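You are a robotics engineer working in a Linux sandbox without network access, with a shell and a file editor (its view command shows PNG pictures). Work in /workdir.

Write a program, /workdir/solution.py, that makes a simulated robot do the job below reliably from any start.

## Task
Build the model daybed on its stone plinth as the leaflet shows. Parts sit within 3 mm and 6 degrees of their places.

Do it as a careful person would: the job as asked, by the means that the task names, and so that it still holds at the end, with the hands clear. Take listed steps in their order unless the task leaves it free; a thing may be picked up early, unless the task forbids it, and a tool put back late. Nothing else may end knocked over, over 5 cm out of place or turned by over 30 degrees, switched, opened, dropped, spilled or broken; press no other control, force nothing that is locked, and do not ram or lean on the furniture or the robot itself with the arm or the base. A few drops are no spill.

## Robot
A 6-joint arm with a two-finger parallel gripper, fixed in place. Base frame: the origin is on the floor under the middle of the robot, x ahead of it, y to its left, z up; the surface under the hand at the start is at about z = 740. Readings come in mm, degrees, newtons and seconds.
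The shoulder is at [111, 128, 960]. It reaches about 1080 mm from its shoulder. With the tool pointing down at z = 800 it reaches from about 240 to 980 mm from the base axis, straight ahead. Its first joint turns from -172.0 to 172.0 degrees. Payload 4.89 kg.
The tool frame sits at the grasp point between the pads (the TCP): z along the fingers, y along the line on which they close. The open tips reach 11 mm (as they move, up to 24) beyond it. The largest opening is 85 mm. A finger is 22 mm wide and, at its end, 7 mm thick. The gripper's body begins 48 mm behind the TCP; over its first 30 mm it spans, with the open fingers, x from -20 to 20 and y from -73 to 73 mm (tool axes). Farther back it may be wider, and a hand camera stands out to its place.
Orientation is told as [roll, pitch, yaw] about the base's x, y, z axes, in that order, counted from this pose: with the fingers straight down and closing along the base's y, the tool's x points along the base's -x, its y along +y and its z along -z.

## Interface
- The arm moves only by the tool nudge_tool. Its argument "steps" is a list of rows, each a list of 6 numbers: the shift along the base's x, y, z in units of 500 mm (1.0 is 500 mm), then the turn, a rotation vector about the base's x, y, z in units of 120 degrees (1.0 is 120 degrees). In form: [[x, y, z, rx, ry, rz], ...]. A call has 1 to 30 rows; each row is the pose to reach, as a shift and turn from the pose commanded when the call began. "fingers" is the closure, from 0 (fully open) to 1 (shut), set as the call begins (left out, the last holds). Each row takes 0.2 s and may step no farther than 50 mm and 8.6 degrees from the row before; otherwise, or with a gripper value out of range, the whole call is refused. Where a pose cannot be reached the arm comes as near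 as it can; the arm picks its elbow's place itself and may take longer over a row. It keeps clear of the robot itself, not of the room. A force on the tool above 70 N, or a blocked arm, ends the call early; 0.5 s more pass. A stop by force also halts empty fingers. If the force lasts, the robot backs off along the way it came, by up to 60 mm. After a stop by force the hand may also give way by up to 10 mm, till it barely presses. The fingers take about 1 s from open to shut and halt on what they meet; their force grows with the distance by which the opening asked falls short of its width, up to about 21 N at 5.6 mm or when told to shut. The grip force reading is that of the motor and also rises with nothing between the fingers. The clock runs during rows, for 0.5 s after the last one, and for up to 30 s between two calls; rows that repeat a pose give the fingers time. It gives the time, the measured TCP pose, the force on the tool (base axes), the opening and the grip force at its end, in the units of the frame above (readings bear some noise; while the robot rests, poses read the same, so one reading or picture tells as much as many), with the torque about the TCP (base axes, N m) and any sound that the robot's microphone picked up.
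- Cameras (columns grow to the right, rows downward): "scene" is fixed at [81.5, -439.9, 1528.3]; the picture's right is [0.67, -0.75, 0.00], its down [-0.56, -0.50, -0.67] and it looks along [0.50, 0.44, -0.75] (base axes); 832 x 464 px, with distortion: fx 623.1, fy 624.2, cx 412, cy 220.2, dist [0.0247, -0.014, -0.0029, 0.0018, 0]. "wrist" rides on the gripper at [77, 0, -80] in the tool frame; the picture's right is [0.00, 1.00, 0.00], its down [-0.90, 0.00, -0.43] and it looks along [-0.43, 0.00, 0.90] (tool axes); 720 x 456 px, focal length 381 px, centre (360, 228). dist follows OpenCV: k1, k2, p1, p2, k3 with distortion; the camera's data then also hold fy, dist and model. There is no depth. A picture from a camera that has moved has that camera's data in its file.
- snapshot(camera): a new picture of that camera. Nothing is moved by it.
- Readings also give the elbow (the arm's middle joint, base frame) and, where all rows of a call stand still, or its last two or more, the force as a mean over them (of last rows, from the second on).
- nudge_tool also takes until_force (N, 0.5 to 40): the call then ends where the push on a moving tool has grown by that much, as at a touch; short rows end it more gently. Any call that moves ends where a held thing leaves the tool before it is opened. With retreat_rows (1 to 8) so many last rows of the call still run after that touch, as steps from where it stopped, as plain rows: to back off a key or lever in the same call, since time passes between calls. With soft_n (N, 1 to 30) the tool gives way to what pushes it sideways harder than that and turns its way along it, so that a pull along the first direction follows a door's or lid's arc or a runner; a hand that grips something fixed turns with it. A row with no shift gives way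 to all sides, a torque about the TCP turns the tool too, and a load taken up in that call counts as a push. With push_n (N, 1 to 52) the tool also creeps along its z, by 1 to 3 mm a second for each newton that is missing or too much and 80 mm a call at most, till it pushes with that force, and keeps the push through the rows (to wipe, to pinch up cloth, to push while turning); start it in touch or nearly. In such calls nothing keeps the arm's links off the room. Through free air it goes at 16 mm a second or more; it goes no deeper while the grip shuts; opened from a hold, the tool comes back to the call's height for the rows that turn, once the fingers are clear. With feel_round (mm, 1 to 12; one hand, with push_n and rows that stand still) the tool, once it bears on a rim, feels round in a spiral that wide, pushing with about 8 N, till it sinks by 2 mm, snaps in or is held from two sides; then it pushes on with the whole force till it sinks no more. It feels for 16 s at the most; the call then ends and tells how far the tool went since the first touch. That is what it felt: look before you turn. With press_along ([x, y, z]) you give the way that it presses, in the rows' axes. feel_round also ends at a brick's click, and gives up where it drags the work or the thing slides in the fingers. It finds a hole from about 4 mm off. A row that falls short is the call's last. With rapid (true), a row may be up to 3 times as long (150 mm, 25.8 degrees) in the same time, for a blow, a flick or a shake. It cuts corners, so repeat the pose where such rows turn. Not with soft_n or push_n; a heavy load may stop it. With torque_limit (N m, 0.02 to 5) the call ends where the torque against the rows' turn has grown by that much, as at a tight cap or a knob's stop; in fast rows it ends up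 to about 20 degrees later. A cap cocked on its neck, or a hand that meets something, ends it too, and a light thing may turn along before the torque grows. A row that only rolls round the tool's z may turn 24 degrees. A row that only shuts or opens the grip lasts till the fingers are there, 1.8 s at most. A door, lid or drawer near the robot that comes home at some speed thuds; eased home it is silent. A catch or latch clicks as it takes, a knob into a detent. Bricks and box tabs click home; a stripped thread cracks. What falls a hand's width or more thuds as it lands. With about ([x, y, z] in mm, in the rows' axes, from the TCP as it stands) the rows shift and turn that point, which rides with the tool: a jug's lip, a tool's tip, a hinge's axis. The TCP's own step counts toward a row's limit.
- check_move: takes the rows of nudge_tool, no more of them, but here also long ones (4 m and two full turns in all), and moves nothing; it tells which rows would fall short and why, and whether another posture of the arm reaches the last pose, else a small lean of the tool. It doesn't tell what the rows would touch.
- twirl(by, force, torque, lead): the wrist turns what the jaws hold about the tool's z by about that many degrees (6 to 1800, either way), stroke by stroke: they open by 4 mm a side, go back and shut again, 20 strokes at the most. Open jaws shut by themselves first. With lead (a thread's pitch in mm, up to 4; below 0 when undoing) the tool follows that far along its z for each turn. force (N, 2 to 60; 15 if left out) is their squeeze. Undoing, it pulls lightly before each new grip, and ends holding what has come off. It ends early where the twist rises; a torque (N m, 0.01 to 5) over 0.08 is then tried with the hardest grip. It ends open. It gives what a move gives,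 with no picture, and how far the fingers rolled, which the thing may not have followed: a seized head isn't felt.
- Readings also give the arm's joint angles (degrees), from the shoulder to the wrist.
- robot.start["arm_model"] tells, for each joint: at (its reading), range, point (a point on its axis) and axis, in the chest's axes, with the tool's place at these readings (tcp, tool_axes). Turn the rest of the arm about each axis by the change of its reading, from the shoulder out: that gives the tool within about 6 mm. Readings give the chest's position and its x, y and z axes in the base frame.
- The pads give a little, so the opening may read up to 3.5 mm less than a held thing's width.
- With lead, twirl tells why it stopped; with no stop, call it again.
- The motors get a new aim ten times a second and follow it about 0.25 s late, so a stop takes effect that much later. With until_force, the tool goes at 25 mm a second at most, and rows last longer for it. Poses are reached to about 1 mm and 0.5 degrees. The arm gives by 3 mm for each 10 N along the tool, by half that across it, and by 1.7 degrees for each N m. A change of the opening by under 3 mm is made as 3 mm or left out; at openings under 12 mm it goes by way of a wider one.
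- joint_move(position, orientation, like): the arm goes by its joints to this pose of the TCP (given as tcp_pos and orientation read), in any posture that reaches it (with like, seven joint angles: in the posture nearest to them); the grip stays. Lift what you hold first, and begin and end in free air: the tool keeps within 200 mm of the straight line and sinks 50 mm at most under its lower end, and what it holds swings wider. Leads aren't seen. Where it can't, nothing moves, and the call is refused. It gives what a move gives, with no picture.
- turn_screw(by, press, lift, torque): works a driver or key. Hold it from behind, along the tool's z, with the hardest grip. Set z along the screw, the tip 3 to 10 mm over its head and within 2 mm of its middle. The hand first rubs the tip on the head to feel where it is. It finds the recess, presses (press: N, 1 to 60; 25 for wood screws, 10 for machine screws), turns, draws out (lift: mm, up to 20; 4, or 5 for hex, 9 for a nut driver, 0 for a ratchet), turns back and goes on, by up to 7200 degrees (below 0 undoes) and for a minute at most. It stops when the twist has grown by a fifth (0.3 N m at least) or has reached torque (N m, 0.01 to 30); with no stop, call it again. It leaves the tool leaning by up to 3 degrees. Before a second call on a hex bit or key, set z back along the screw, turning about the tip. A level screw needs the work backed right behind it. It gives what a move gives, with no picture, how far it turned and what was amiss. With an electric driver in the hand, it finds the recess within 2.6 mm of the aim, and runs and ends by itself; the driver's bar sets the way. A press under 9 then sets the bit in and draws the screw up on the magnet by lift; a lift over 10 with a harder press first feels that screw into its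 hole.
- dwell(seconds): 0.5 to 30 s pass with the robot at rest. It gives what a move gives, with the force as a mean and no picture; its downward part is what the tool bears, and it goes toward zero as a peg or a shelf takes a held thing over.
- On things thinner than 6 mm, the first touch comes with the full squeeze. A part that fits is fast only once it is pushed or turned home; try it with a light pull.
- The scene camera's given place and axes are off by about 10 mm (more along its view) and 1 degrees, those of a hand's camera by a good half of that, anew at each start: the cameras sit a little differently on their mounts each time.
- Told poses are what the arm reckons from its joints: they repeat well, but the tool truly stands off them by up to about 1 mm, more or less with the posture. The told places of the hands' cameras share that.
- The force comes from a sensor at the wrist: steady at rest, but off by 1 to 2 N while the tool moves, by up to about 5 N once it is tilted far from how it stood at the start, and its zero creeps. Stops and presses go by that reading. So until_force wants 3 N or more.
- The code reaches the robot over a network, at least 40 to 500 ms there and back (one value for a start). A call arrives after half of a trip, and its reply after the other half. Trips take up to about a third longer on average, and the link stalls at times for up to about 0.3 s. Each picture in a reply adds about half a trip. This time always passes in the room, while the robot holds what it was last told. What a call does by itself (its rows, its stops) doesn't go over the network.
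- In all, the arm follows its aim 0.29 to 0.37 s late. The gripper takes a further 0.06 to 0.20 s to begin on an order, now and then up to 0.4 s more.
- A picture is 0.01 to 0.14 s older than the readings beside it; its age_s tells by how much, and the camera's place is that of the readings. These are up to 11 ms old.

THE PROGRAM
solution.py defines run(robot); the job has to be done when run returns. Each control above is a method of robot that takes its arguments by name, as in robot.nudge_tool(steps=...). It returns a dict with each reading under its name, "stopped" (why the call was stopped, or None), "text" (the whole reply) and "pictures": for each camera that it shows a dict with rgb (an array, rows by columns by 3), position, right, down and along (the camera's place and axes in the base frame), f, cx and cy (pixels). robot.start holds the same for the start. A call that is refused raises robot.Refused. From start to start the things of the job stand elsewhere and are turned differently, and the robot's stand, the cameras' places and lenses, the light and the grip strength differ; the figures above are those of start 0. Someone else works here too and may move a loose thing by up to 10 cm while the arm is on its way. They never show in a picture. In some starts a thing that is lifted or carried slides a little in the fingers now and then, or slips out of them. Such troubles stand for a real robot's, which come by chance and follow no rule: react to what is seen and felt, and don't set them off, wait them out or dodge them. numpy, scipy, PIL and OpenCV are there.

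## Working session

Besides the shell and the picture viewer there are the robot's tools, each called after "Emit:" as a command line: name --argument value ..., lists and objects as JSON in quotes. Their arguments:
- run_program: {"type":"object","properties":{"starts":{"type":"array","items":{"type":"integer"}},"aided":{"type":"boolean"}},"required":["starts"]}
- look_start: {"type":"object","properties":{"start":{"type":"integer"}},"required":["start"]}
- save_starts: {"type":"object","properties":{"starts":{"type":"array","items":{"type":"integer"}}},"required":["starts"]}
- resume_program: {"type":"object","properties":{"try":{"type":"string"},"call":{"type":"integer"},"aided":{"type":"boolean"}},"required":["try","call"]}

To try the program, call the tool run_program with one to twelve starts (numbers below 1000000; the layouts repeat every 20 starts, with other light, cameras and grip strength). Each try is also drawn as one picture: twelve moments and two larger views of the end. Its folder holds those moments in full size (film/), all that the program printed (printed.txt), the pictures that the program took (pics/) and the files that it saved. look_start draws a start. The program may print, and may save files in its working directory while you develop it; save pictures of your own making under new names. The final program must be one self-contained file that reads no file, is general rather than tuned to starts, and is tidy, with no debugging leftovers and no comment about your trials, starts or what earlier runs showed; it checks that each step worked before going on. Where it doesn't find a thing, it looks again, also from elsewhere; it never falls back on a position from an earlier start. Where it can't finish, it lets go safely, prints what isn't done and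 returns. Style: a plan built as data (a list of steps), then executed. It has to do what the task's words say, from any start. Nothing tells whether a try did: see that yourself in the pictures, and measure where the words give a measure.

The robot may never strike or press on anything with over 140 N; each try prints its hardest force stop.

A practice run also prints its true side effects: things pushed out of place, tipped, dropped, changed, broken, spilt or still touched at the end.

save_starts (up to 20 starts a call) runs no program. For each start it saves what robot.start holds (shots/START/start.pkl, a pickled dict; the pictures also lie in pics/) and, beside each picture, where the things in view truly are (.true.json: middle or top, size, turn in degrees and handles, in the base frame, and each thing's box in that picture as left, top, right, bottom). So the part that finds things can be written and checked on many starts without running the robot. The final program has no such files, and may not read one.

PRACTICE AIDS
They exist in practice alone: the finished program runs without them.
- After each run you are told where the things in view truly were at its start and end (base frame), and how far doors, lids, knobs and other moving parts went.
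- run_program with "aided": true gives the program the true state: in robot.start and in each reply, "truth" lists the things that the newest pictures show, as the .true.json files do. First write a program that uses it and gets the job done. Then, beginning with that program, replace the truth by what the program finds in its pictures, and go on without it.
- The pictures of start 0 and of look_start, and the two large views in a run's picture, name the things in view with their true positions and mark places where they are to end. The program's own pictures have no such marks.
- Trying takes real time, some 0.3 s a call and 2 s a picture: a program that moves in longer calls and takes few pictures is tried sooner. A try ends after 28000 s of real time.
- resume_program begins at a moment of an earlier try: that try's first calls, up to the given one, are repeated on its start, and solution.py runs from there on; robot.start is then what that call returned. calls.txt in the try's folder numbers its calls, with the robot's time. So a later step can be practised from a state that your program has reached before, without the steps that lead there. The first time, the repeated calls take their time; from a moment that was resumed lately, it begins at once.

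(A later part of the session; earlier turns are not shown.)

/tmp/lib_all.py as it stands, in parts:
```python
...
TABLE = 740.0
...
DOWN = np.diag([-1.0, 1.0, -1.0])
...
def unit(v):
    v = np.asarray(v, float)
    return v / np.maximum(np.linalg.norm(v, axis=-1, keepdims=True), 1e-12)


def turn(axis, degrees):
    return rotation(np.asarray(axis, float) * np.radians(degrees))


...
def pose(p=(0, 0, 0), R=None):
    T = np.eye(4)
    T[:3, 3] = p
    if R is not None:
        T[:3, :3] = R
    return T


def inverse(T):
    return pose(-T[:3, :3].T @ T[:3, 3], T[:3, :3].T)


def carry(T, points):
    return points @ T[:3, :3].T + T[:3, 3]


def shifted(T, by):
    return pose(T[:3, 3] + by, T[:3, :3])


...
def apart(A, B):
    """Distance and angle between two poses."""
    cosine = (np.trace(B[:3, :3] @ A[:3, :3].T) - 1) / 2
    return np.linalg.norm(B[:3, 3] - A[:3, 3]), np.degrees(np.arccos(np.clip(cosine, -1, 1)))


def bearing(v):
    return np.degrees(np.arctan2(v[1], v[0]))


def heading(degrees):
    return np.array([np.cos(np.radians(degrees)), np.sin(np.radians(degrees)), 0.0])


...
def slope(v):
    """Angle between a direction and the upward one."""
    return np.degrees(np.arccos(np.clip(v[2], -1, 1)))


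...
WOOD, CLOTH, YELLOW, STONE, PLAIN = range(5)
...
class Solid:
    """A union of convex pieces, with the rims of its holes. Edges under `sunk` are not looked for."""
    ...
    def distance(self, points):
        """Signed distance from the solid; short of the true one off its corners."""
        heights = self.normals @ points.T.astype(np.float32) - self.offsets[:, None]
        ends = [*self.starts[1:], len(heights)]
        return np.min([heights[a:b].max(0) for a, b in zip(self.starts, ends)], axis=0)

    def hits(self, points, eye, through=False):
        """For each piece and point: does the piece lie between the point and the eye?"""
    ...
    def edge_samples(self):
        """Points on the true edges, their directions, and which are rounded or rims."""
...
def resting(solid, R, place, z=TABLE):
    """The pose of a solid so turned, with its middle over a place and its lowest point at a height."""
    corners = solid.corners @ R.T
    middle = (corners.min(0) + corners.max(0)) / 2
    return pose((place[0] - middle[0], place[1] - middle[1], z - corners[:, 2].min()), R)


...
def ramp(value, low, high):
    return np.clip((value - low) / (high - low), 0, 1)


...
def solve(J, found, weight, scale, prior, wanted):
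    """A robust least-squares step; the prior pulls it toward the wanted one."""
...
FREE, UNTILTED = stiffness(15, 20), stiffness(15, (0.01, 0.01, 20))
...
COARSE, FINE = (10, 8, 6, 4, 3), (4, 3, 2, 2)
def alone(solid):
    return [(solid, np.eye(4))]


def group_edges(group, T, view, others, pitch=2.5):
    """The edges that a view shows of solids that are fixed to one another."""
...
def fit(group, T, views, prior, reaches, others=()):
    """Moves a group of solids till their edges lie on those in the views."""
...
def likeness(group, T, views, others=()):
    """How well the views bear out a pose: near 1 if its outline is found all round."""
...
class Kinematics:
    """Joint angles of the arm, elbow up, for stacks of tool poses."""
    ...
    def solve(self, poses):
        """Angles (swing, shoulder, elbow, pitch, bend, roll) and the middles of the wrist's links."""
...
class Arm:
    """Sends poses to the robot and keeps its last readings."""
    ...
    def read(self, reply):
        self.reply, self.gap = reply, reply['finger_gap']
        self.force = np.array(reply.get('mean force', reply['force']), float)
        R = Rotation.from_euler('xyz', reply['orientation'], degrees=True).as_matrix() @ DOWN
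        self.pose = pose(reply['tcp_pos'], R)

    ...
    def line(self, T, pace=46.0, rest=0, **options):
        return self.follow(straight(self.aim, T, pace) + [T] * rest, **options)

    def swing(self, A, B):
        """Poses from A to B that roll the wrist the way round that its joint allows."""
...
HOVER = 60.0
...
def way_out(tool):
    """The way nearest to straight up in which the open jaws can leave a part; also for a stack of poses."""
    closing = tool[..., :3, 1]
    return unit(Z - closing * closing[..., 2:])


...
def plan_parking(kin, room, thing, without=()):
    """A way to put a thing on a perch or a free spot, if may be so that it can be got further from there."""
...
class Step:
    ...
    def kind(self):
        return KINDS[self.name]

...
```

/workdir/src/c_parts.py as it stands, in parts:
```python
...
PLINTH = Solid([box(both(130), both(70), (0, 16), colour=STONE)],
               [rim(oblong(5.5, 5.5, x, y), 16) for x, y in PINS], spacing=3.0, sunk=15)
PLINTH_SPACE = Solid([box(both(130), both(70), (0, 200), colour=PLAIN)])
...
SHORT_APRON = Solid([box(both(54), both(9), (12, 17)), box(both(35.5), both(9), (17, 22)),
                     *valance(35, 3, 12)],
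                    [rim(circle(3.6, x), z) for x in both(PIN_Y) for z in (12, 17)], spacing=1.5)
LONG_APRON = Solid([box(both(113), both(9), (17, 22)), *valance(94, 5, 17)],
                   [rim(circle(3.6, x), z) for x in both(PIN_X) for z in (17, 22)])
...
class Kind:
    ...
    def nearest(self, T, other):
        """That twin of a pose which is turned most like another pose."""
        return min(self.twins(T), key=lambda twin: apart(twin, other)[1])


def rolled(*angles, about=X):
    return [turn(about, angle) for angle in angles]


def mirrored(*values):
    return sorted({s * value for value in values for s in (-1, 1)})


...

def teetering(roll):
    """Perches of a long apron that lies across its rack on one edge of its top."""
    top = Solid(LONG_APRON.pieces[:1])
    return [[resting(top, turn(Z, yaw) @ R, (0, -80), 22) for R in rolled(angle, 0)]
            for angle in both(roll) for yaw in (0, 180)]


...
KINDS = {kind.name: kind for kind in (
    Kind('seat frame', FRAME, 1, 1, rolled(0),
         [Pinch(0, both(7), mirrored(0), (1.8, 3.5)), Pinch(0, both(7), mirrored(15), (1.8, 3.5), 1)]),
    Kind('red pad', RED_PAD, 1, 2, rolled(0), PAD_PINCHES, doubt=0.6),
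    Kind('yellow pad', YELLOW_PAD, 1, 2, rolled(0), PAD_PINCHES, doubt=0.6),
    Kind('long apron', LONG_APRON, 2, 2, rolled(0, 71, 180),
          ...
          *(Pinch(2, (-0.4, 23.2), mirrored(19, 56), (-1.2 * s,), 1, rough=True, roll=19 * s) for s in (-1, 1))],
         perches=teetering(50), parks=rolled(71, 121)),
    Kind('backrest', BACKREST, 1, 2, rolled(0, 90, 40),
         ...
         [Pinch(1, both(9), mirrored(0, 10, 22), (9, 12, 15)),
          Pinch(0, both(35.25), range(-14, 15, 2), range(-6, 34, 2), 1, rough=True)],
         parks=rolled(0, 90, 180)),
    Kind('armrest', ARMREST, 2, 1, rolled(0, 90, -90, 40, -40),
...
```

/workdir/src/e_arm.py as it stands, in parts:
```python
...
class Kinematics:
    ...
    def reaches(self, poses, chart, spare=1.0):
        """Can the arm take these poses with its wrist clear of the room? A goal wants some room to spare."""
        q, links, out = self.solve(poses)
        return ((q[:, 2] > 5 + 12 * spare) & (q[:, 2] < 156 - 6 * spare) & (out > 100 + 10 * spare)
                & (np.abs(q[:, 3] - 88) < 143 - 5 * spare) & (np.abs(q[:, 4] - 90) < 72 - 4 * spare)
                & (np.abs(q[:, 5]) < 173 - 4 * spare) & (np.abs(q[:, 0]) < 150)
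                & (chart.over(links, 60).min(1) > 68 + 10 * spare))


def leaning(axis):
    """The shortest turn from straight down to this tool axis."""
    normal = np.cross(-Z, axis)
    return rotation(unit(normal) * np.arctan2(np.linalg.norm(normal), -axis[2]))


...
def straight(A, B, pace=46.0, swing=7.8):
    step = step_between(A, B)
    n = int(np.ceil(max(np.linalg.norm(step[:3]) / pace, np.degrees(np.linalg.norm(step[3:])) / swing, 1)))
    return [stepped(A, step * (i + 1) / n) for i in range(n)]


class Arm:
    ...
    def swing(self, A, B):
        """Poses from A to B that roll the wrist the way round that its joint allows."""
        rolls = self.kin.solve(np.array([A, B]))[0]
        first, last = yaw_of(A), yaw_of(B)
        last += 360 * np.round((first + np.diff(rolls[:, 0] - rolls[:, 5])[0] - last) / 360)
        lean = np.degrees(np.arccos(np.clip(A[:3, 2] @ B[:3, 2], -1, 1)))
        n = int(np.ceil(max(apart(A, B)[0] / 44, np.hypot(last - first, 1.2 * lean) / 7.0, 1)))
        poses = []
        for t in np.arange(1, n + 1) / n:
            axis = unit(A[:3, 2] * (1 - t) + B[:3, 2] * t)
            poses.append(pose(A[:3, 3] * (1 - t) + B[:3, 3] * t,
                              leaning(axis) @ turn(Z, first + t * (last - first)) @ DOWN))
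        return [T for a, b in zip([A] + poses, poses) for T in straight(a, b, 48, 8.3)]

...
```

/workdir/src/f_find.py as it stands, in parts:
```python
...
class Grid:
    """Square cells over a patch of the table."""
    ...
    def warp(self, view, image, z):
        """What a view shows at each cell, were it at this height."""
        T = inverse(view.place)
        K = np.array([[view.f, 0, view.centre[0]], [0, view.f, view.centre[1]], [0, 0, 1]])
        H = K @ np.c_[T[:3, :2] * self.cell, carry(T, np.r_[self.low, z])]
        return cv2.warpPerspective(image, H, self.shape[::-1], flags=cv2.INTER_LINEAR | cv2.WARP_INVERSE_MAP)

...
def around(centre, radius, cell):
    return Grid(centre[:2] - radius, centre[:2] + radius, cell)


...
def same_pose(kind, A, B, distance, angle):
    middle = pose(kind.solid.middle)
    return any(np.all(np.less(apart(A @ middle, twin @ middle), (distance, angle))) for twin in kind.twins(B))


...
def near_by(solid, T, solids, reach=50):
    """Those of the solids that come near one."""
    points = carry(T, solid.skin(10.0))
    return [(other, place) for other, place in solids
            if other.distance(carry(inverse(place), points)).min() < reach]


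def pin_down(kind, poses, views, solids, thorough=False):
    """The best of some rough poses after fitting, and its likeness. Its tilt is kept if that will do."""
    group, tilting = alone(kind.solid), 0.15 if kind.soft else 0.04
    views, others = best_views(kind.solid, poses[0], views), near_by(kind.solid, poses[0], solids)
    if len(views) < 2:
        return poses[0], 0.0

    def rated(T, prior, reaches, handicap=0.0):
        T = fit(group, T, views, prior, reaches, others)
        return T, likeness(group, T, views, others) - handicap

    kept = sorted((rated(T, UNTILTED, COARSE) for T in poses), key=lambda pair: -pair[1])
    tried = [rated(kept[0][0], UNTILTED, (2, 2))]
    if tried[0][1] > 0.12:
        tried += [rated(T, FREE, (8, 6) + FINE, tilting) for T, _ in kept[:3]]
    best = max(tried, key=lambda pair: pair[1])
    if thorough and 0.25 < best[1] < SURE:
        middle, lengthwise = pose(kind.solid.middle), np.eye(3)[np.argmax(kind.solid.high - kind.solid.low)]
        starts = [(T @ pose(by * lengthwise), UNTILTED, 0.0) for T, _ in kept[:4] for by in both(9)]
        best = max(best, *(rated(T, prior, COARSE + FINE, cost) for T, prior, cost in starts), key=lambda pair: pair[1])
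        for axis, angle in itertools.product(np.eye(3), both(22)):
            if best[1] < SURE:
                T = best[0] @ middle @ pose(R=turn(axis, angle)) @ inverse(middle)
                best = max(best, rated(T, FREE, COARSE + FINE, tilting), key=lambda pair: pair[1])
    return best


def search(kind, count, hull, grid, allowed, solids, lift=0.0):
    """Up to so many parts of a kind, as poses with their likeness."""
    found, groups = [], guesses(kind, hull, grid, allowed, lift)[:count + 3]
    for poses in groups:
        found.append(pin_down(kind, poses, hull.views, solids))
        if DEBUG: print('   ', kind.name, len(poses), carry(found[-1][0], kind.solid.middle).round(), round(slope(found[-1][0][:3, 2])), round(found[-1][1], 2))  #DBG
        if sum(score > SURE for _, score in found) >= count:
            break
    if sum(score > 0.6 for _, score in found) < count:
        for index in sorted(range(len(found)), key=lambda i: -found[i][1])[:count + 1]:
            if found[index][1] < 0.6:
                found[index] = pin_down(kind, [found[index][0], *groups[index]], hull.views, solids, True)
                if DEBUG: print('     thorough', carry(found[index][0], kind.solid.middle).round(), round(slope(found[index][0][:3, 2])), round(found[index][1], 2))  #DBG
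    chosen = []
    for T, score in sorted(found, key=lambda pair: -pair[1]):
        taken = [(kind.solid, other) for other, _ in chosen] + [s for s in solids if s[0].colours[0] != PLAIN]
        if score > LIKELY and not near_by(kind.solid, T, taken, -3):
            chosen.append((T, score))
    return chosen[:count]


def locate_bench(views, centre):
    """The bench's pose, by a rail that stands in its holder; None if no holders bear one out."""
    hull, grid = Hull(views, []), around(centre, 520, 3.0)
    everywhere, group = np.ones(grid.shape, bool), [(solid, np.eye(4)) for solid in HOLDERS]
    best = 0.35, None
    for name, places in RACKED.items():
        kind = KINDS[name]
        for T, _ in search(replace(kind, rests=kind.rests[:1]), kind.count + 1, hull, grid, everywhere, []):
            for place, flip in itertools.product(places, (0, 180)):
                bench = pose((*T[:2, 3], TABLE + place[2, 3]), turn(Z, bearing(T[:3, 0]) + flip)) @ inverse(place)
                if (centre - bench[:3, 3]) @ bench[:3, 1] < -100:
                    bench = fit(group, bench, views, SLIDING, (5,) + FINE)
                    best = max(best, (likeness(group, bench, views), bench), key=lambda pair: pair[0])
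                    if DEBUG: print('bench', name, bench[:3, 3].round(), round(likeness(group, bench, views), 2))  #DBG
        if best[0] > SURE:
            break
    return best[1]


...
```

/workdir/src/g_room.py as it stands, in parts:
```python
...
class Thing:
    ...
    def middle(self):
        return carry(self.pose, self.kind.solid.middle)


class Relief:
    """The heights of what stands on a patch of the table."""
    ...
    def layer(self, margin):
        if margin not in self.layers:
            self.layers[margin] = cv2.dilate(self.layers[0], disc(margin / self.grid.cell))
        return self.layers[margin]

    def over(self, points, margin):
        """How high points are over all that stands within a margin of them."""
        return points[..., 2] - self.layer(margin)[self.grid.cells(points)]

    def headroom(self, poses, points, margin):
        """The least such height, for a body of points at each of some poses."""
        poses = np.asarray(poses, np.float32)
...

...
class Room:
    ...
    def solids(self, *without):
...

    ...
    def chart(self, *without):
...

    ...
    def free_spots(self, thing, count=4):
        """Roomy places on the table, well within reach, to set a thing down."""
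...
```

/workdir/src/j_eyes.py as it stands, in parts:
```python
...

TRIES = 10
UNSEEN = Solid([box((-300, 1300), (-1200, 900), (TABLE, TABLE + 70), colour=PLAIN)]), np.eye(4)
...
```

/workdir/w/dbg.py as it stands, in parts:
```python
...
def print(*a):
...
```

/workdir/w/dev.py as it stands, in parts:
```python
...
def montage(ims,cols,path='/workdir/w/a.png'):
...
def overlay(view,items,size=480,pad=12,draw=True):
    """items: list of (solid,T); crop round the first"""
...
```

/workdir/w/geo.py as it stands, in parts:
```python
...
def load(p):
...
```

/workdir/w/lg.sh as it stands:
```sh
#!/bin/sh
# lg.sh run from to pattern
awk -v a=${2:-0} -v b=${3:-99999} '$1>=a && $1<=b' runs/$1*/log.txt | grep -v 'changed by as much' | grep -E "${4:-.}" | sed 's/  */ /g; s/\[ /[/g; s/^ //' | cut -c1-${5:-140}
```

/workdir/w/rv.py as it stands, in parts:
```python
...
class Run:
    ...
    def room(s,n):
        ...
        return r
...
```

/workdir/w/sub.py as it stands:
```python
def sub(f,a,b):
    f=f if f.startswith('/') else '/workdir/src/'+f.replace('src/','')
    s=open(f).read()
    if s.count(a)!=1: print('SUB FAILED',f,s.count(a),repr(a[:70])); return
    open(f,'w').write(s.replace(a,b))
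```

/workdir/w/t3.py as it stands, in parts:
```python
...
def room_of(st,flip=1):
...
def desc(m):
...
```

```bash
cd /workdir && cat > w/t14.py <<'EOF'
exec(open('/workdir/w/dev.py').read())
import re,collections
out,m,chest=pickle.load(open('/workdir/runs/018_start0/probe.pkl','rb'))
kin=Kinematics({'arm_model':m,'chest position':chest})
C=collections.Counter(); rows=[]
for qs,Ts,t in out:
    mm=re.search(r'\(row (\d+): ([^;]*)',t)
    C[mm[2] if mm else t[:40]]+=1
    if mm: rows.append((mm[2],qs[int(mm[1])-1].round(),Ts[int(mm[1])-1][:3,3].round()))
print(C)
for r in sorted(rows,key=lambda r:(r[0],r[1][5]))[:70]: print(r[0][-22:],r[1][[0,1,3,4,5,6]],r[2])
EOF
python3 w/t14.py
```

```text
Counter({'every row is in reach': 177, "the arm would meet the robot's body": 49, 'joint 6 at its end (1 is at the shoulder)': 29, 'joint 3 at its end (1 is at the shoulder)': 5})
(1 is at the shoulder) [  42.   53.   71.  142.   21. -119.] [403. 793. 938.]
(1 is at the shoulder) [   3.   25.   77.  110.   21. -169.] [ 715.  394. 1185.]
(1 is at the shoulder) [-58.  24.  45.  60.  58. 130.] [ 598. -375. 1271.]
(1 is at the shoulder) [  32.   44.   89.  212.   66. -119.] [ 634.  627. 1049.]
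(1 is at the shoulder) [   2.   10.   81.  200.   72. -149.] [ 701.  233. 1541.]
(1 is at the shoulder) [  38.   22.   84.  107.   32. -140.] [ 360.  657. 1114.]
(1 is at the shoulder) [  45.   41.  143.  190.   32. -128.] [ 77. 498. 773.]
(1 is at the shoulder) [ 31.  14.  79.   1.  38. 163.] [ 180.  452. 1260.]
(1 is at the shoulder) [ 15.  47.  71. -16.  53. 132.] [ 422.  388. 1128.]
(1 is at the shoulder) [-52.  21. 100. 110.  61. 143.] [ 592. -276.  926.]
(1 is at the shoulder) [-26.  18. 139. 110.  65. 168.] [334. 128. 779.]
(1 is at the shoulder) [-48.  43.  72. 110.  65. 147.] [ 725. -379.  875.]
(1 is at the shoulder) [-54.  47.  89. 107.  66. 134.] [ 577. -316.  727.]
(1 is at the shoulder) [-50.  46. 114. 107.  70. 137.] [ 434. -107.  672.]
(1 is at the shoulder) [-33.  46. 105. 110.  71. 150.] [531. -53. 673.]
(1 is at the shoulder) [  30.   16.   76.  114.   76. -147.] [ 563.  508. 1175.]
(1 is at the shoulder) [  30.   14.  138.  110.   85. -167.] [153. 237. 781.]
(1 is at the shoulder) [-30.  33. 122. 110.  88. 166.] [391. -25. 718.]
(1 is at the shoulder) [-54.  18. 100. 110.  90. 133.] [ 487. -366.  926.]
(1 is at the shoulder) [-35.  47.  96. 107.  97. 151.] [ 522. -194.  688.]
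(1 is at the shoulder) [-51.  38.  92. 137.  99. 124.] [ 567. -481.  823.]
(1 is at the shoulder) [ -9.  19.  88. 146. 104. 160.] [ 800.  -42. 1119.]
(1 is at the shoulder) [-58.  41. 102. 110. 104. 146.] [ 371. -363.  718.]
(1 is at the shoulder) [-42.  12.  89. 110. 114. 147.] [ 537. -378. 1096.]
(1 is at the shoulder) [-20.  24.  89. 110. 120. 157.] [ 647. -198.  977.]
(1 is at the shoulder) [  35.   45.  108.  110.  122. -151.] [398. 244. 697.]
(1 is at the shoulder) [-24.  34. 122. 110. 124. 167.] [ 353. -131.  745.]
(1 is at the shoulder) [  30.   19.  126.  110.  137. -165.] [383. 133. 848.]
(1 is at the shoulder) [-25.  14. 140. 135. 138. 156.] [ 324. -175.  833.]
(1 is at the shoulder) [-16.  11. 135. 124. 140. 166.] [ 362. -140.  868.]
(1 is at the shoulder) [-46.  36.  92. 136. 145. 121.] [ 483. -536.  944.]
(1 is at the shoulder) [  28.    5.  120.  107.  146. -154.] [452. 136. 998.]
(1 is at the shoulder) [  43.   40.  107.  107.  147. -128.] [455. 276. 792.]
(1 is at the shoulder) [-31.   6. 109. 110. 155. 157.] [ 436. -327. 1111.]
 meet the robot's body [   3.   36.  142.  110.   79. -129.] [134. 183. 729.]
 meet the robot's body [-43.  55. 144. 112.  84. 140.] [164. 123. 716.]
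 meet the robot's body [134.  38.  92.  79.  94. -14.] [-324.  233.  813.]
 meet the robot's body [-122.   10.   92.   79.   94.  -14.] [ -84. -443. 1032.]
 meet the robot's body [134.  33.  92.  79.  94. -14.] [-331.  241.  853.]
 meet the robot's body [-122.   30.   92.   79.   94.  -14.] [ -83. -441.  875.]
 meet the robot's body [-122.   25.   92.   79.   94.  -14.] [ -86. -446.  914.]
 meet the robot's body [-122.   34.   92.   79.   94.  -14.] [ -80. -436.  847.]
 meet the robot's body [-122.   12.   92.   79.   94.  -14.] [ -85. -445. 1017.]
 meet the robot's body [118.  -1.  92.  79.  94. -14.] [-241.  326. 1122.]
 meet the robot's body [-122.   -2.   92.   79.   94.  -14.] [ -70. -421. 1127.]
 meet the robot's body [-122.   30.   92.   79.   94.  -14.] [ -83. -441.  872.]
 meet the robot's body [134.  43.  92.  79.  94. -14.] [-312.  221.  772.]
 meet the robot's body [-122.   30.   92.   79.   94.  -14.] [ -82. -441.  871.]
 meet the robot's body [134.   3.  92.  79.  94. -14.] [-327.  237. 1089.]
 meet the robot's body [ 41.  45. 131. 107. 105.  91.] [121. 146. 694.]
 meet the robot's body [-22.  33. 140. 107. 105.  61.] [190.  25. 741.]
 meet the robot's body [ 18.  44. 134. 110. 106. -47.] [163. 103. 693.]
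 meet the robot's body [-26.  41. 142. 110. 107. 109.] [147.  28. 727.]
 meet the robot's body [ 42.  32. 138. 107. 108.  69.] [123. 136. 741.]
 meet the robot's body [ 16.  23. 143. 110. 110. 149.] [167.  85. 761.]
 meet the robot's body [ -7.  45. 139. 107. 111.  27.] [137.  37. 724.]
 meet the robot's body [  5.  34. 138. 107. 115. -55.] [191.  42. 741.]
 meet the robot's body [ 24.  33. 140. 107. 118. -67.] [160.  67. 750.]
 meet the robot's body [ 39.  50. 140. 110. 119.   3.] [104.  57. 712.]
 meet the robot's body [ -8.  34. 132. 213. 130. 143.] [592. -93. 878.]
 meet the robot's body [ -59.   41.   54.    4.  134. -145.] [ 287. -438. 1150.]
 meet the robot's body [-50.  35. 136. 104. 138. -10.] [ 150. -177.  766.]
 meet the robot's body [ -9.  46. 124. 214. 140. 140.] [ 596. -133.  821.]
 meet the robot's body [  4.  15.  66.  21. 142.  64.] [ 483.  -28. 1271.]
 meet the robot's body [   4.   35.   24.   23.  144. -110.] [ 639.  -25. 1335.]
 meet the robot's body [ 30.  11.  28.  24. 146.  88.] [ 433.  139. 1522.]
 meet the robot's body [-26.   7.  89. 107. 147.  47.] [ 537. -311. 1225.]
 meet the robot's body [  -4.   21.   97.  104.  147. -118.] [ 618. -105. 1019.]
 meet the robot's body [ 27.  19.  76. 110. 148.  48.] [ 679.  236. 1232.]
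 meet the robot's body [ 33.  31.  98. 104. 148.  58.] [568. 245. 923.]
```

```bash
cd /workdir && cat >> w/t14.py <<'EOF'
print('----')
F=[];OK=[]
for qs,Ts,t in out:
    mm=re.search(r'\(row (\d+): ([^;]*)',t)
    k=int(mm[1])-1 if mm else 30
    OK+=[q for q in qs[:k]]
    if mm and 'body' in mm[2] and abs(qs[k][0])<100 and np.hypot(*Ts[k][:2,3])>240: F.append((qs[k],qs[k-1]))
for q,p in sorted(F,key=lambda r:abs(r[0][6])): print(q[[3,4,5,6]].round(),p[[4,5]].round())
OK=np.array(OK)
for lo in range(-170,170,20):
    s=OK[(OK[:,6]>=lo)&(OK[:,6]<lo+20)]
    print(lo,[int(s[(s[:,4]>a)&(s[:,4]<=b),5].max(initial=0)) for a,b in ((-60,50),(50,130),(130,180),(180,240))], int(s[:,5].min(initial=999)))
EOF
python3 w/t14.py | sed -n '/----/,$p'
```

```text
----
[ 71. 110. 160.  26.] [107. 154.]
[139. 107. 154.  46.] [104. 148.]
[ 89. 107. 147.  47.] [104. 141.]
[ 76. 110. 148.  48.] [107. 142.]
[ 98. 104. 148.  58.] [101. 142.]
[ 66.  21. 142.  64.] [ 24. 142.]
[ 37.  23. 158. -64.] [ 26. 158.]
[ 78. 110. 161. -80.] [107. 155.]
[ 74. 110. 152.  83.] [107. 147.]
[103. 107. 154.  83.] [104. 147.]
[ 97. 110. 155. -84.] [107. 149.]
[ 28.  24. 146.  88.] [ 27. 146.]
[ 137.  107.  153. -100.] [104. 147.]
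[ 108.  107.  153. -104.] [104. 146.]
[ 106.  110.  151. -109.] [107. 146.]
[  24.   23.  144. -110.] [ 27. 144.]
[  97.  104.  147. -118.] [101. 141.]
[106. 164. 156. 137.] [159. 156.]
[124. 214. 140. 140.] [209. 140.]
[ 100.  110.  149. -141.] [107. 143.]
[132. 213. 130. 143.] [207. 130.]
[  54.    4.  134. -145.] [  9. 134.]
-170 [0, 132, 120, 114] 28
-150 [134, 140, 134, 72] 19
-130 [0, 143, 139, 122] 21
-110 [143, 146, 140, 140] 28
-90 [0, 154, 143, 143] 37
-70 [158, 158, 141, 141] 23
-50 [0, 157, 157, 157] 29
-30 [29, 150, 150, 140] 23
-10 [118, 152, 152, 152] 21
10 [64, 153, 149, 149] 37
30 [129, 147, 127, 127] 24
50 [142, 142, 139, 139] 34
70 [145, 147, 138, 117] 19
90 [54, 143, 136, 103] 30
110 [84, 150, 144, 137] 23
130 [104, 156, 156, 139] 30
150 [38, 153, 153, 123] 27
```

```bash
cd /workdir && cat > w/t15.py <<'EOF'
exec(open('/workdir/w/rv.py').read().split("if __name__")[0])
R=Run('015_start28'); n=72; d=R.S[n]; room=R.room(n)
kin=Kinematics(pickle.load(open('/workdir/shots/8/start.pkl','rb')))
arm=Arm.__new__(Arm); arm.kin=kin; arm.aim=d['pose']
nm,H,w,goal=d['held']; G=goal@inverse(H); G=shifted(G,HOVER*way_out(G))
print(kin.solve(np.array([arm.aim,G]))[0].round(), arm.aim[:3,3],G[:3,3])
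P=np.array(arm.swing(shifted(arm.aim,100*Z),shifted(G,100*Z))); print(kin.solve(P)[0].round()[::2])
EOF
python3 w/t15.py; w/lg.sh 015_start28 375 445 '.' 150 | grep -v check
```

```text
[[ -43.   35.  139.  214.  124. -145.]
 [  42.   30.  132.  202.   97.    9.]] [ 416.5 -337.   824.9] [413.78 451.79 830.72]
[[ -40.   11.  142.  189.  123. -137.]
 [ -31.    1.  146.  178.  121. -120.]
 [ -22.   -8.  148.  166.  117. -101.]
 [ -12.  -14.  149.  157.  111.  -83.]
 [  -2.  -16.  148.  154.  106.  -65.]
 [   9.  -14.  147.  157.  101.  -46.]
 [  20.   -7.  144.  165.   98.  -29.]
 [  29.    1.  140.  174.   97.  -13.]
 [  38.   10.  134.  181.   97.    2.]]
375.7 #070 missing []
375.7 #070 STEP short apron (104.40 0 34) None
375.7 #070 park short apron from [417. -357. 749.] cost 7.4 w70 tip[0, 6, 18] tilt 50/40 gaps 85/82 drop 0
383.0 #071 confirm [-0.16 0.43 -0.07] 0.00 0.69
389.7 #071 took short -0.10 error [0.19 0.07 0.24] gap 70.30 force [2.81 0.13 0.36]
391.4 #072 held [-0.66 -0.04 1.87 -0.02 23.07 -0.38] -0.06 0.66 0.66
391.4 #072 PRINT Trying again: there is no clear way
395.3 #073 held [-0. -0. 0.02 -0. 0.17 -0. ] 0.66 0.67 0.67
399.9 #073 set down 0.20 [3.1 0.1 0.8]
403.7 #073 STEP short apron (104.40 0 34) None
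403.7 #073 park short apron from [416. -357. 751.] cost 2.2 w70 tip[0, -4, 0] tilt 13/10 gaps 85/82 drop 0
411.2 #074 confirm [0.68 1.72 -0.01] 0.37 0.28
411.2 #074 PRINT Trying again: the short apron is not where it was
426.0 #078 missing []
426.0 #078 STEP short apron (104.40 0 34) None
426.0 #078 park short apron from [416. -357. 749.] cost 7.4 w70 tip[0, 6, 18] tilt 50/40 gaps 85/82 drop 0
433.0 #079 confirm [-0.22 0.29 -0.09] 0.01 0.68
439.9 #079 took short 0.05 error [0.03 0.13 0.12] gap 0.00 force [2.74 -0.01 -0.03]
439.9 #079 !lost short apron [416.3 -356.66 749.19] goal [428. 460. 740.] gap 0.00
444.4 #079 PRINT Trying again: the short apron is not in the fingers
```

```bash
cd /workdir && python3 - <<'EOF'
exec(open('w/sub.py').read())
sub('e_arm.py','''        """Can the arm take these poses with its wrist clear of the room? A goal wants some room to spare."""
        q, links, out = self.solve(poses)
        return ((q[:, 2] > 5 + 12 * spare) & (q[:, 2] < 156 - 6 * spare) & (out > 100 + 10 * spare)
                & (np.abs(q[:, 3] - 88) < 143 - 5 * spare) & (np.abs(q[:, 4] - 90) < 72 - 4 * spare)
                & (np.abs(q[:, 5]) < 173 - 4 * spare) & (np.abs(q[:, 0]) < 150)
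                & (chart.over(links, 60).min(1) > 68 + 10 * spare))''',
'''        """Can the arm take these poses, clear of itself and the room? A goal wants something to spare."""
        q, links, out = self.solve(poses)
        swing, _, elbow, pitch, bend, roll = q.T
        folded = np.abs(pitch - 88)
        return ((elbow > 5 + 12 * spare) & (elbow < 156 - 6 * spare) & (out > 100 + 10 * spare)
                & (folded < 143 - 5 * spare) & (np.abs(roll) < 173 - 4 * spare) & (np.abs(swing) < 107 - 3 * spare)
                & (bend > 18 + 4 * spare) & (bend < 143 - 4 * spare - 14 * ramp(folded, 60, 110))
                & (chart.over(links, 60).min(1) > 68 + 10 * spare))''')
sub('e_arm.py','''        """Poses from A to B that roll the wrist the way round that its joint allows."""''',
'''        """Poses on an arc round the robot from A to B; the wrist rolls the way that its joint allows."""''')
sub('e_arm.py','''        n = int(np.ceil(max(apart(A, B)[0] / 44, np.hypot(last - first, 1.2 * lean) / 7.0, 1)))
        poses = []
        for t in np.arange(1, n + 1) / n:
            axis = unit(A[:3, 2] * (1 - t) + B[:3, 2] * t)
            poses.append(pose(A[:3, 3] * (1 - t) + B[:3, 3] * t,
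                              leaning(axis) @ turn(Z, first + t * (last - first)) @ DOWN))''',
'''        a, b = (np.array([np.hypot(*T[:2, 3]), bearing(T[:3, 3]), T[2, 3]]) for T in (A, B))
        length = np.linalg.norm((b - a) * (1, np.radians(max(a[0], b[0])), 1))
        n = int(np.ceil(max(length / 46, np.hypot(last - first, 1.2 * lean) / 7.0, 1)))
        poses = []
        for t in np.arange(1, n + 1) / n:
            axis, (radius, angle, height) = unit(A[:3, 2] * (1 - t) + B[:3, 2] * t), a + t * (b - a)
            poses.append(pose(radius * heading(angle) + height * Z,
                              leaning(axis) @ turn(Z, first + t * (last - first)) @ DOWN))''')
sub('e_arm.py','''return [T for a, b in zip([A] + poses, poses) for T in straight(a, b, 48, 8.3)]''','''return [T for pair in zip([A] + poses, poses) for T in straight(*pair, 48, 8.3)]''')
sub('c_parts.py','''def teetering(roll):
    """Perches of a long apron that lies across its rack on one edge of its top."""
    top = Solid(LONG_APRON.pieces[:1])
    return [[resting(top, turn(Z, yaw) @ R, (0, -80), 22) for R in rolled(angle, 0)]
            for angle in both(roll) for yaw in (0, 180)]''','''def teetering(apron, rolls, *places):
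    """Perches of an apron that lies across its rack, rolled on to one edge of its top board."""
    top = Solid(apron.pieces[:1])
    return [[resting(top, turn(Z, yaw) @ R, place, 22) for R in rolled(roll, 0)]
            for roll in rolls for yaw in (0, 180) for place in places]''')
sub('c_parts.py','perches=teetering(50),','perches=teetering(LONG_APRON, both(50), (0, -80)),')
sub('c_parts.py','''range(-6, 34, 2), 1, rough=True)],
         parks=rolled(0, 90, 180)),''','''range(-6, 34, 2), 1, rough=True)],
         perches=teetering(SHORT_APRON, mirrored(0, 30, 50), (224.5, -15)), parks=rolled(0, 90, 180)),''')
sub('j_eyes.py','TRIES = 10','TRIES = 16')
EOF
cat > w/t12.py <<'EOF'
exec(open('/workdir/w/t3.py').read().split("if __name__")[0])
for st in (4,7):
 room,kin=room_of(st)
 k=KINDS['short apron']
 th=[t for t in room.things if t.kind is k][0]
 spots=room.free_spots(th); old=th.pose
 for roll in (63,90,180):
  for yaw in (0,45,90,135):
    th.pose=resting(k.solid,turn(Z,yaw)@turn(X,roll),spots[0]); t0=time.time()
    m=plan_parking(kin,room,th)
    print(roll,yaw,m and (desc(m),round(slope(m.goal[:3,2])),carry(inverse(room.bench),m.goal[:3,3]).round()),round(time.time()-t0,1))
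EOF
python3 w/t12.py
```

```text
63 0 ('4.8 w70 tip[0, 10, 16] tilt 43/20 gaps 85/82 drop 0', 0, array([ 403., -429.,    0.])) 9.4
63 45 ('5.0 w70 tip[0, 6, 18] tilt 23/40 gaps 85/82 drop 0', 0, array([ 259., -433.,    0.])) 0.4
63 90 ('5.0 w70 tip[0, 6, 18] tilt 23/40 gaps 85/82 drop 0', 0, array([ 331., -421.,    0.])) 0.4
63 135 ('4.8 w70 tip[0, 10, 16] tilt 43/20 gaps 85/82 drop 0', 0, array([ 475., -441.,    0.])) 0.4
90 0 ('7.1 w70 tip[0, 6, 18] tilt 50/40 gaps 85/82 drop 0', 0, array([ 403., -429.,    0.])) 0.4
90 45 ('1.5 w70 tip[0, -6, 0] tilt 0/0 gaps 85/82 drop 0', 90, array([ 464., -441.,    9.])) 0.7
90 90 ('1.5 w70 tip[0, -6, 0] tilt 0/0 gaps 85/82 drop 0', 90, array([ 324., -409.,    9.])) 0.7
90 135 ('7.5 w70 tip[0, 10, 14] tilt 40/50 gaps 85/82 drop 0', 0, array([ 259., -433.,    0.])) 0.6
180 0 ('7.4 w70 tip[0, -2, 2] tilt 60/30 gaps 85/82 drop 0', 90, array([ 464., -441.,    9.])) 1.9
180 45 ('8.2 w70 tip[0, 2, 6] tilt 30/60 gaps 85/82 drop 0', 90, array([ 338., -433.,    9.])) 2.7
180 90 ('0.4 w18 tip[0, 0, 15] tilt 0/0 gaps 36/30 drop 0', 180, array([ 331., -421.,   22.])) 2.6
180 135 ('7.1 w70 tip[0, 4, 10] tilt 30/60 gaps 85/82 drop 0', 90, array([ 271., -440.,    9.])) 1.5
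63 0 ('3.0 w70 tip[0, -6, 26] tilt 13/0 gaps 85/82 drop 0', 50, array([224.,  -4.,  21.])) 2.1
63 45 ('3.0 w70 tip[0, -6, 26] tilt 13/0 gaps 85/82 drop 0', 50, array([224.,  -4.,  21.])) 2.8
63 90 ('2.6 w70 tip[0, -8, 26] tilt 13/0 gaps 85/82 drop 0', 50, array([224.,  -4.,  21.])) 2.1
63 135 ('2.6 w70 tip[0, -8, 26] tilt 13/0 gaps 85/82 drop 0', 50, array([224.,  -4.,  21.])) 2.0
90 0 ('3.4 w70 tip[0, -4, 28] tilt 20/20 gaps 85/82 drop 0', 50, array([225., -26.,  21.])) 2.9
90 45 ('3.4 w70 tip[0, -4, 28] tilt 20/20 gaps 85/82 drop 0', 50, array([225., -26.,  21.])) 2.8
90 90 ('3.4 w70 tip[0, -4, 28] tilt 20/20 gaps 85/82 drop 0', 50, array([225., -26.,  21.])) 2.1
90 135 ('3.6 w70 tip[0, -4, 28] tilt 20/20 gaps 85/82 drop 0', 50, array([225., -26.,  21.])) 2.0
180 0 ('0.4 w18 tip[10, 0, 15] tilt 0/0 gaps 36/30 drop 0', 180, array([-225., -427.,   22.])) 4.7
180 45 ('0.5 w18 tip[22, 0, 15] tilt 0/0 gaps 36/30 drop 0', 180, array([ 383., -475.,   22.])) 4.9
180 90 ('7.1 w70 tip[0, 4, 10] tilt 30/60 gaps 85/82 drop 0', 90, array([-211., -431.,    9.])) 4.1
180 135 ('7.1 w70 tip[0, 4, 10] tilt 30/60 gaps 85/82 drop 0', 90, array([-221., -413.,    9.])) 3.3
```

```bash
cd /workdir && python3 - <<'EOF'
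exec(open('w/sub.py').read())
sub('f_find.py','''def locate_bench(''','''def stray_edges(views, known, grid, heights):
    """By direction, height and cell: how clearly (0 to 255) the views show an edge that is no known thing's."""
    fine = Grid(grid.low, grid.low + (np.array(grid.shape[::-1]) - 1) * grid.cell, grid.cell / 2)
    field = np.zeros((8, len(heights), *grid.shape), np.float32)
    for view in views:
        free, edges = view.free.astype(np.float32), group_edges(known, np.eye(4), view, (), 0.0)
        for uv, normal in zip(edges.uv, edges.normal) if edges else ():
            run = 2 * np.array([-normal[1], normal[0]])
            cv2.line(free, *(np.round(8 * (uv + s * run)).astype(int) for s in (-1, 1)), 0, 3, shift=3)
        for level, z in enumerate(heights):
            image = fine.warp(view, view.smooth, z)
            gx, gy = (cv2.Sobel(image, -1, *order, scale=0.25) for order in ((1, 0), (0, 1)))
            cosine, sine, power = ((a * b).sum(2) for a, b in ((gx - gy, gx + gy), (2 * gx, gy), (gx, gx)))
            power += (gy * gy).sum(2) + 1e-3
            clear = ramp(np.sqrt(power) / (np.linalg.norm(image, axis=2) + 40), 0.04, 0.14) * fine.warp(view, free, z)
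            for k in range(8):
                along_it = ramp(-(cosine * np.cos(k * np.pi / 4) + sine * np.sin(k * np.pi / 4)) / power, 0.65, 0.9)
                field[k, level] += cv2.dilate(np.float32(clear * along_it), np.ones((2, 2)))[::2, ::2]
    return (field * 255 / len(views)).astype(np.uint8)


def upper_edges(solid, R, count=48):
    """Points, told from its middle, and directions of those edges of a solid so turned that show from above."""
    points, tangents, rounded, _ = solid.edge_samples()
    shown = sum(~solid.hits(points, (1000 * Z + 250 * heading(a)) @ R).any(0) for a in range(45, 360, 90))
    index = np.flatnonzero((shown >= 3) & ~rounded & (np.abs(tangents @ R[2]) < 0.7))
    index = index[np.linspace(0, len(index) - 1, count).astype(int)]
    return (points[index] - solid.middle) @ R.T, tangents[index] @ R.T


def comb(kind, views, known, centre, count=12):
    """Rough poses of a part that lies on known things, where its colour says little, by its edges alone."""
    solid, grid, rise = kind.solid, around(centre, 170 + kind.solid.radius, 2.0), 4.0
    relief, skin = Relief(around(centre, 300, 2.0), known), solid.skin(4.0)
    heights = np.arange(TABLE - 40, relief.layer(0).max() + 90, rise)
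    field = stray_edges(views, known, grid, heights)
    margin, peaks = np.array([12, *[int(solid.radius / grid.cell) + 1] * 2]), []
    for rest, tip in itertools.product(kind.rests, (0, -10, 10)):
        R = turn(Y, tip) @ rest
        points, tangents = upper_edges(solid, R)
        for yaw in np.linspace(0, 360, int(np.pi * solid.radius / 2), endpoint=False):
            S = turn(Z, yaw)
            cells = np.clip(np.round((points @ S.T)[:, ::-1] / (rise, grid.cell, grid.cell)), -margin, margin)
            directions = np.round(bearing(S @ tangents.T) / 22.5).astype(int) % 8
            score = np.zeros(field.shape[1:] - 2 * margin, np.uint16)
            for k, first in zip(directions, cells.astype(int) + margin):
                score += field[k][tuple(map(slice, first, first + score.shape))]
            level, row, column = np.unravel_index(score.argmax(), score.shape) + margin
            peaks.append((score.max(), pose(grid.points(row, column, heights[level]), S @ R) @ pose(-solid.middle)))
    poses = []
    for score, T in sorted(peaks, key=lambda peak: -int(peak[0])):
        if len(poses) < count and not any(same_pose(kind, T, other, 5, 6) for other in poses):
            poses.append(T)
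            if DEBUG: print('     comb', round(score / 48 / 255, 2), carry(T, solid.middle).round(), round(bearing(T[:3, 0])), round(slope(T[:3, 2])), relief.headroom([T], skin, 0).round())  #DBG
    return poses


def locate_bench(''')
EOF
cat > w/t16.py <<'EOF'
exec(open('/workdir/w/rv.py').read().split("if __name__")[0])
DEBUG=True
R=Run(sys.argv[1]); N=max(R.S); views=[R.view(n) for n in range(N-3,N+1)]
for name in sys.argv[2:]:
    room=R.room(N); th=[t for t in room.things if t.kind.name==name][0]; k=th.kind
    known=[(PLINTH,room.plinth)]+[t.placed for t in room.things if t is not th]
    print(name,th.middle.round(),round(bearing(th.pose[:3,0]))); t0=time.time()
    P=comb(k,views,known,room.plinth[:3,3],5); print(round(time.time()-t0,1),'s')
    for T in P:
        T=fit(alone(k.solid),T,views,FREE,FINE,known); print('       ',carry(T,k.solid.middle).round(),round(likeness(alone(k.solid),T,views,known),2))
EOF
python3 w/t16.py 015_start24 cushion armrest
```

```text
cushion [576. 147. 823.] -91
     comb 0.9 [576. 150. 820.] -87 0 [-2.]
     comb 0.88 [578. 150. 820.] 0 10 [-5.]
     comb 0.87 [576. 150. 824.] -87 10 [-1.]
     comb 0.86 [576. 150. 820.] 0 10 [-5.]
     comb 0.83 [576. 148. 824.] -87 10 [-1.]
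9.9 s
        [577. 149. 822.] 0.71
        [577. 149. 822.] 0.71
        [577. 149. 822.] 0.71
        [577. 149. 822.] 0.71
        [577. 149. 822.] 0.71
armrest [569.  -9. 815.] -1
     comb 0.69 [569.  -8. 820.] 0 0 [-5.]
     comb 0.66 [621. -72. 756.] 178 0 [-2.]
     comb 0.65 [619. -72. 756.] 0 10 [-5.]
     comb 0.65 [719. -10. 748.] 173 10 [-13.]
     comb 0.65 [619. -72. 764.] 173 41 [6.]
30.4 s
        [570.  -8. 814.] 0.81
        [620. -71. 755.] 0.01
        [620. -74. 748.] 0.01
        [720. -15. 747.] 0.12
        [619. -76. 758.] 0.15
```

```bash
cd /workdir && python3 - <<'EOF'
s=open('src/f_find.py').read()
a=s.index('def comb('); b=s.index('def locate_bench(')
new='''def comb(kind, views, known, plinth):
    """The likeliest pose of a part that has fallen on the model, where only its edges tell, and its likeness."""
    solid, corners, cells = kind.solid, carry(plinth, PLINTH.corners), np.array([4.0, 2.0, 2.0])
    margin = np.ceil(np.array([20, solid.radius, solid.radius]) / cells).astype(int)
    grid = Grid(corners.min(0) - solid.radius - 10, corners.max(0) + solid.radius + 10, cells[1])
    known = near_by(PLINTH_SPACE, plinth, known, solid.radius)
    top = max(carry(T, other.corners)[:, 2].max() for other, T in known if other.colours[0] != PLAIN)
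    heights = np.arange(TABLE, top + 45, cells[0])
    field, peaks = stray_edges(views, known, grid, heights), []
    for rest, tip in itertools.product(kind.rests, (0, -10, 10)):
        R = turn(Y, tip) @ rest
        points, tangents = upper_edges(solid, R)
        for yaw in np.linspace(0, 360, int(np.pi * solid.radius / 2), endpoint=False):
            S = turn(Z, yaw)
            firsts = margin + np.clip(np.round((points @ S.T)[:, ::-1] / cells).astype(int), -margin, margin)
            score = np.zeros(field.shape[1:] - 2 * margin, np.uint16)
            for k, first in zip(np.round(bearing(S @ tangents.T) / 22.5).astype(int) % 8, firsts):
                score += field[k][tuple(map(slice, first, first + score.shape))]
            level, row, column = np.unravel_index(score.argmax(), score.shape) + margin
            T = pose(grid.points(row, column, heights[level]), S @ R) @ pose(-solid.middle)
            peaks.append((score.max() / len(points) / 255, T))
    tried = []
    for score, T in sorted(peaks, key=lambda peak: -peak[0]):
        if len(tried) < 12 and not any(same_pose(kind, T, other, 5, 6) for other, _, _ in tried):
            fitted = fit(alone(solid), T, views, FREE, (5, 4) + FINE, known)
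            sunk = near_by(solid, fitted, known, -4)
            tried.append((T, fitted, 0.0 if sunk else (score + likeness(alone(solid), fitted, views, known)) / 2))
            if DEBUG: print('     comb', round(score, 2), carry(T, solid.middle).round(), round(bearing(T[:3, 0])), round(slope(T[:3, 2])), round(tried[-1][2], 2))  #DBG
    return max(tried, key=lambda row: row[2])[1:]


'''
open('src/f_find.py','w').write(s[:a]+new+s[b:])
EOF
cat > w/t16.py <<'EOF'
exec(open('/workdir/w/rv.py').read().split("if __name__")[0])
DEBUG=False
R=Run(sys.argv[1]); N=max(R.S); views=[R.view(n) for n in range(N-3,N+1)]
for name in ('cushion','bolster','low table','armrest','backrest'):
    room=R.room(N); th=[t for t in room.things if t.kind.name==name][0]; k=th.kind
    t0=time.time()
    T,s=comb(k,views,room.solids(th),room.plinth); t1=time.time()-t0
    F,f=comb(k,views,room.solids(),room.plinth)
    print(name,'%.2f'%s,np.round(apart(k.nearest(T,th.pose),th.pose),1),'false %.2f'%f,round(t1),'s')
EOF
python3 w/t16.py 015_start24 & python3 w/t16.py 015_start27; wait
```

```text
cushion 0.73 [100.1   4.9] false 0.73 5 s
bolster 0.63 [1.  3.1] false 0.51 6 s
low table 0.58 [0.8 0.5] false 0.00 8 s
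armrest 0.42 [32.9 81.1] false 0.38 8 s
backrest 0.79 [1.2 0.5] false 0.25 17 s
cushion 0.72 [1.7 3.1] false 0.72 7 s
bolster 0.68 [2.8 8. ] false 0.69 9 s
low table 0.63 [1.2 0.5] false 0.35 13 s
armrest 0.59 [6.5 9.1] false 0.38 17 s
backrest 0.81 [1.4 1.6] false 0.26 32 s
```

```bash
cd /workdir && python3 - <<'EOF'
exec(open('w/sub.py').read())
sub('f_find.py','''def pin_down(''','''def overlaps(solid, T, solids):
    """Would much of a solid be inside others?"""
    points = np.mgrid[tuple(map(slice, solid.low + 1.5, solid.high, [3] * 3))].reshape(3, -1).T
    points = carry(T, points[solid.distance(points) < 0])
    return sum((other.distance(carry(inverse(place), points)) < -1).mean() for other, place in solids) > 0.2


def pin_down(''')
sub('f_find.py','''not near_by(kind.solid, T, taken, -3):''','''not overlaps(kind.solid, T, taken):''')
sub('f_find.py','''            sunk = near_by(solid, fitted, known, -4)
''','''            sunk = overlaps(solid, fitted, known)
''')
EOF
python3 w/t16.py 015_start24 & python3 w/t16.py 015_start27; wait
```

```text
cushion 0.73 [100.1   4.9] false 0.73 4 s
bolster 0.63 [1.  3.1] false 0.25 6 s
low table 0.58 [0.8 0.5] false 0.00 8 s
armrest 0.73 [2.8 4.3] false 0.38 12 s
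backrest 0.79 [1.2 0.5] false 0.31 15 s
cushion 0.72 [1.7 3.1] false 0.72 7 s
bolster 0.68 [2.8 8. ] false 0.26 9 s
low table 0.63 [1.2 0.5] false 0.35 14 s
armrest 0.78 [1.7 2.1] false 0.38 20 s
backrest 0.81 [1.4 1.6] false 0.26 25 s
```

```bash
cd /workdir && cat > w/t17.py <<'EOF'
exec(open('/workdir/w/rv.py').read().split("if __name__")[0])
DEBUG=True
R=Run(sys.argv[1]); N=max(R.S); views=[R.view(n) for n in range(N-3,N+1)]
room=R.room(N); k=KINDS['cushion']
print([(t.middle.round(),round(bearing(t.pose[:3,0]))) for t in room.things if t.kind is k])
F,f=comb(k,views,room.solids(),room.plinth); print(carry(F,k.solid.middle),slope(F[:3,2]),f, overlaps(k.solid,F,room.solids()))
montage([overlay(v,[(k.solid,F)]+[t.placed for t in room.things if t.kind is k],400,30) for v in views],4)
EOF
python3 w/t17.py 015_start24
```

```text
[(array([576., 147., 823.]), -91), (array([575.,  47., 822.]), 89)]
     comb 0.76 [576.  47. 820.] -87 10 0.73
     comb 0.76 [574.  49. 824.] 87 0 0.72
     comb 0.74 [576.  49. 824.] 0 10 0.71
     comb 0.72 [574.  49. 824.] -87 10 0.7
     comb 0.71 [574.  49. 824.] 0 10 0.7
     comb 0.71 [574.  47. 824.] -98 10 0.7
     comb 0.68 [576.  49. 820.] -98 10 0.68
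     comb 0.66 [576.  49. 824.] 11 10 0.67
     comb 0.66 [576.  49. 824.] -175 0 0.67
     comb 0.65 [576. 149. 824.] -175 10 0.66
     comb 0.65 [576.  49. 824.] -11 10 0.67
     comb 0.65 [574.  49. 824.] -11 0 0.67
[575.61  47.17 820.96] 4.92859259066654 0.725183362754893 True
```

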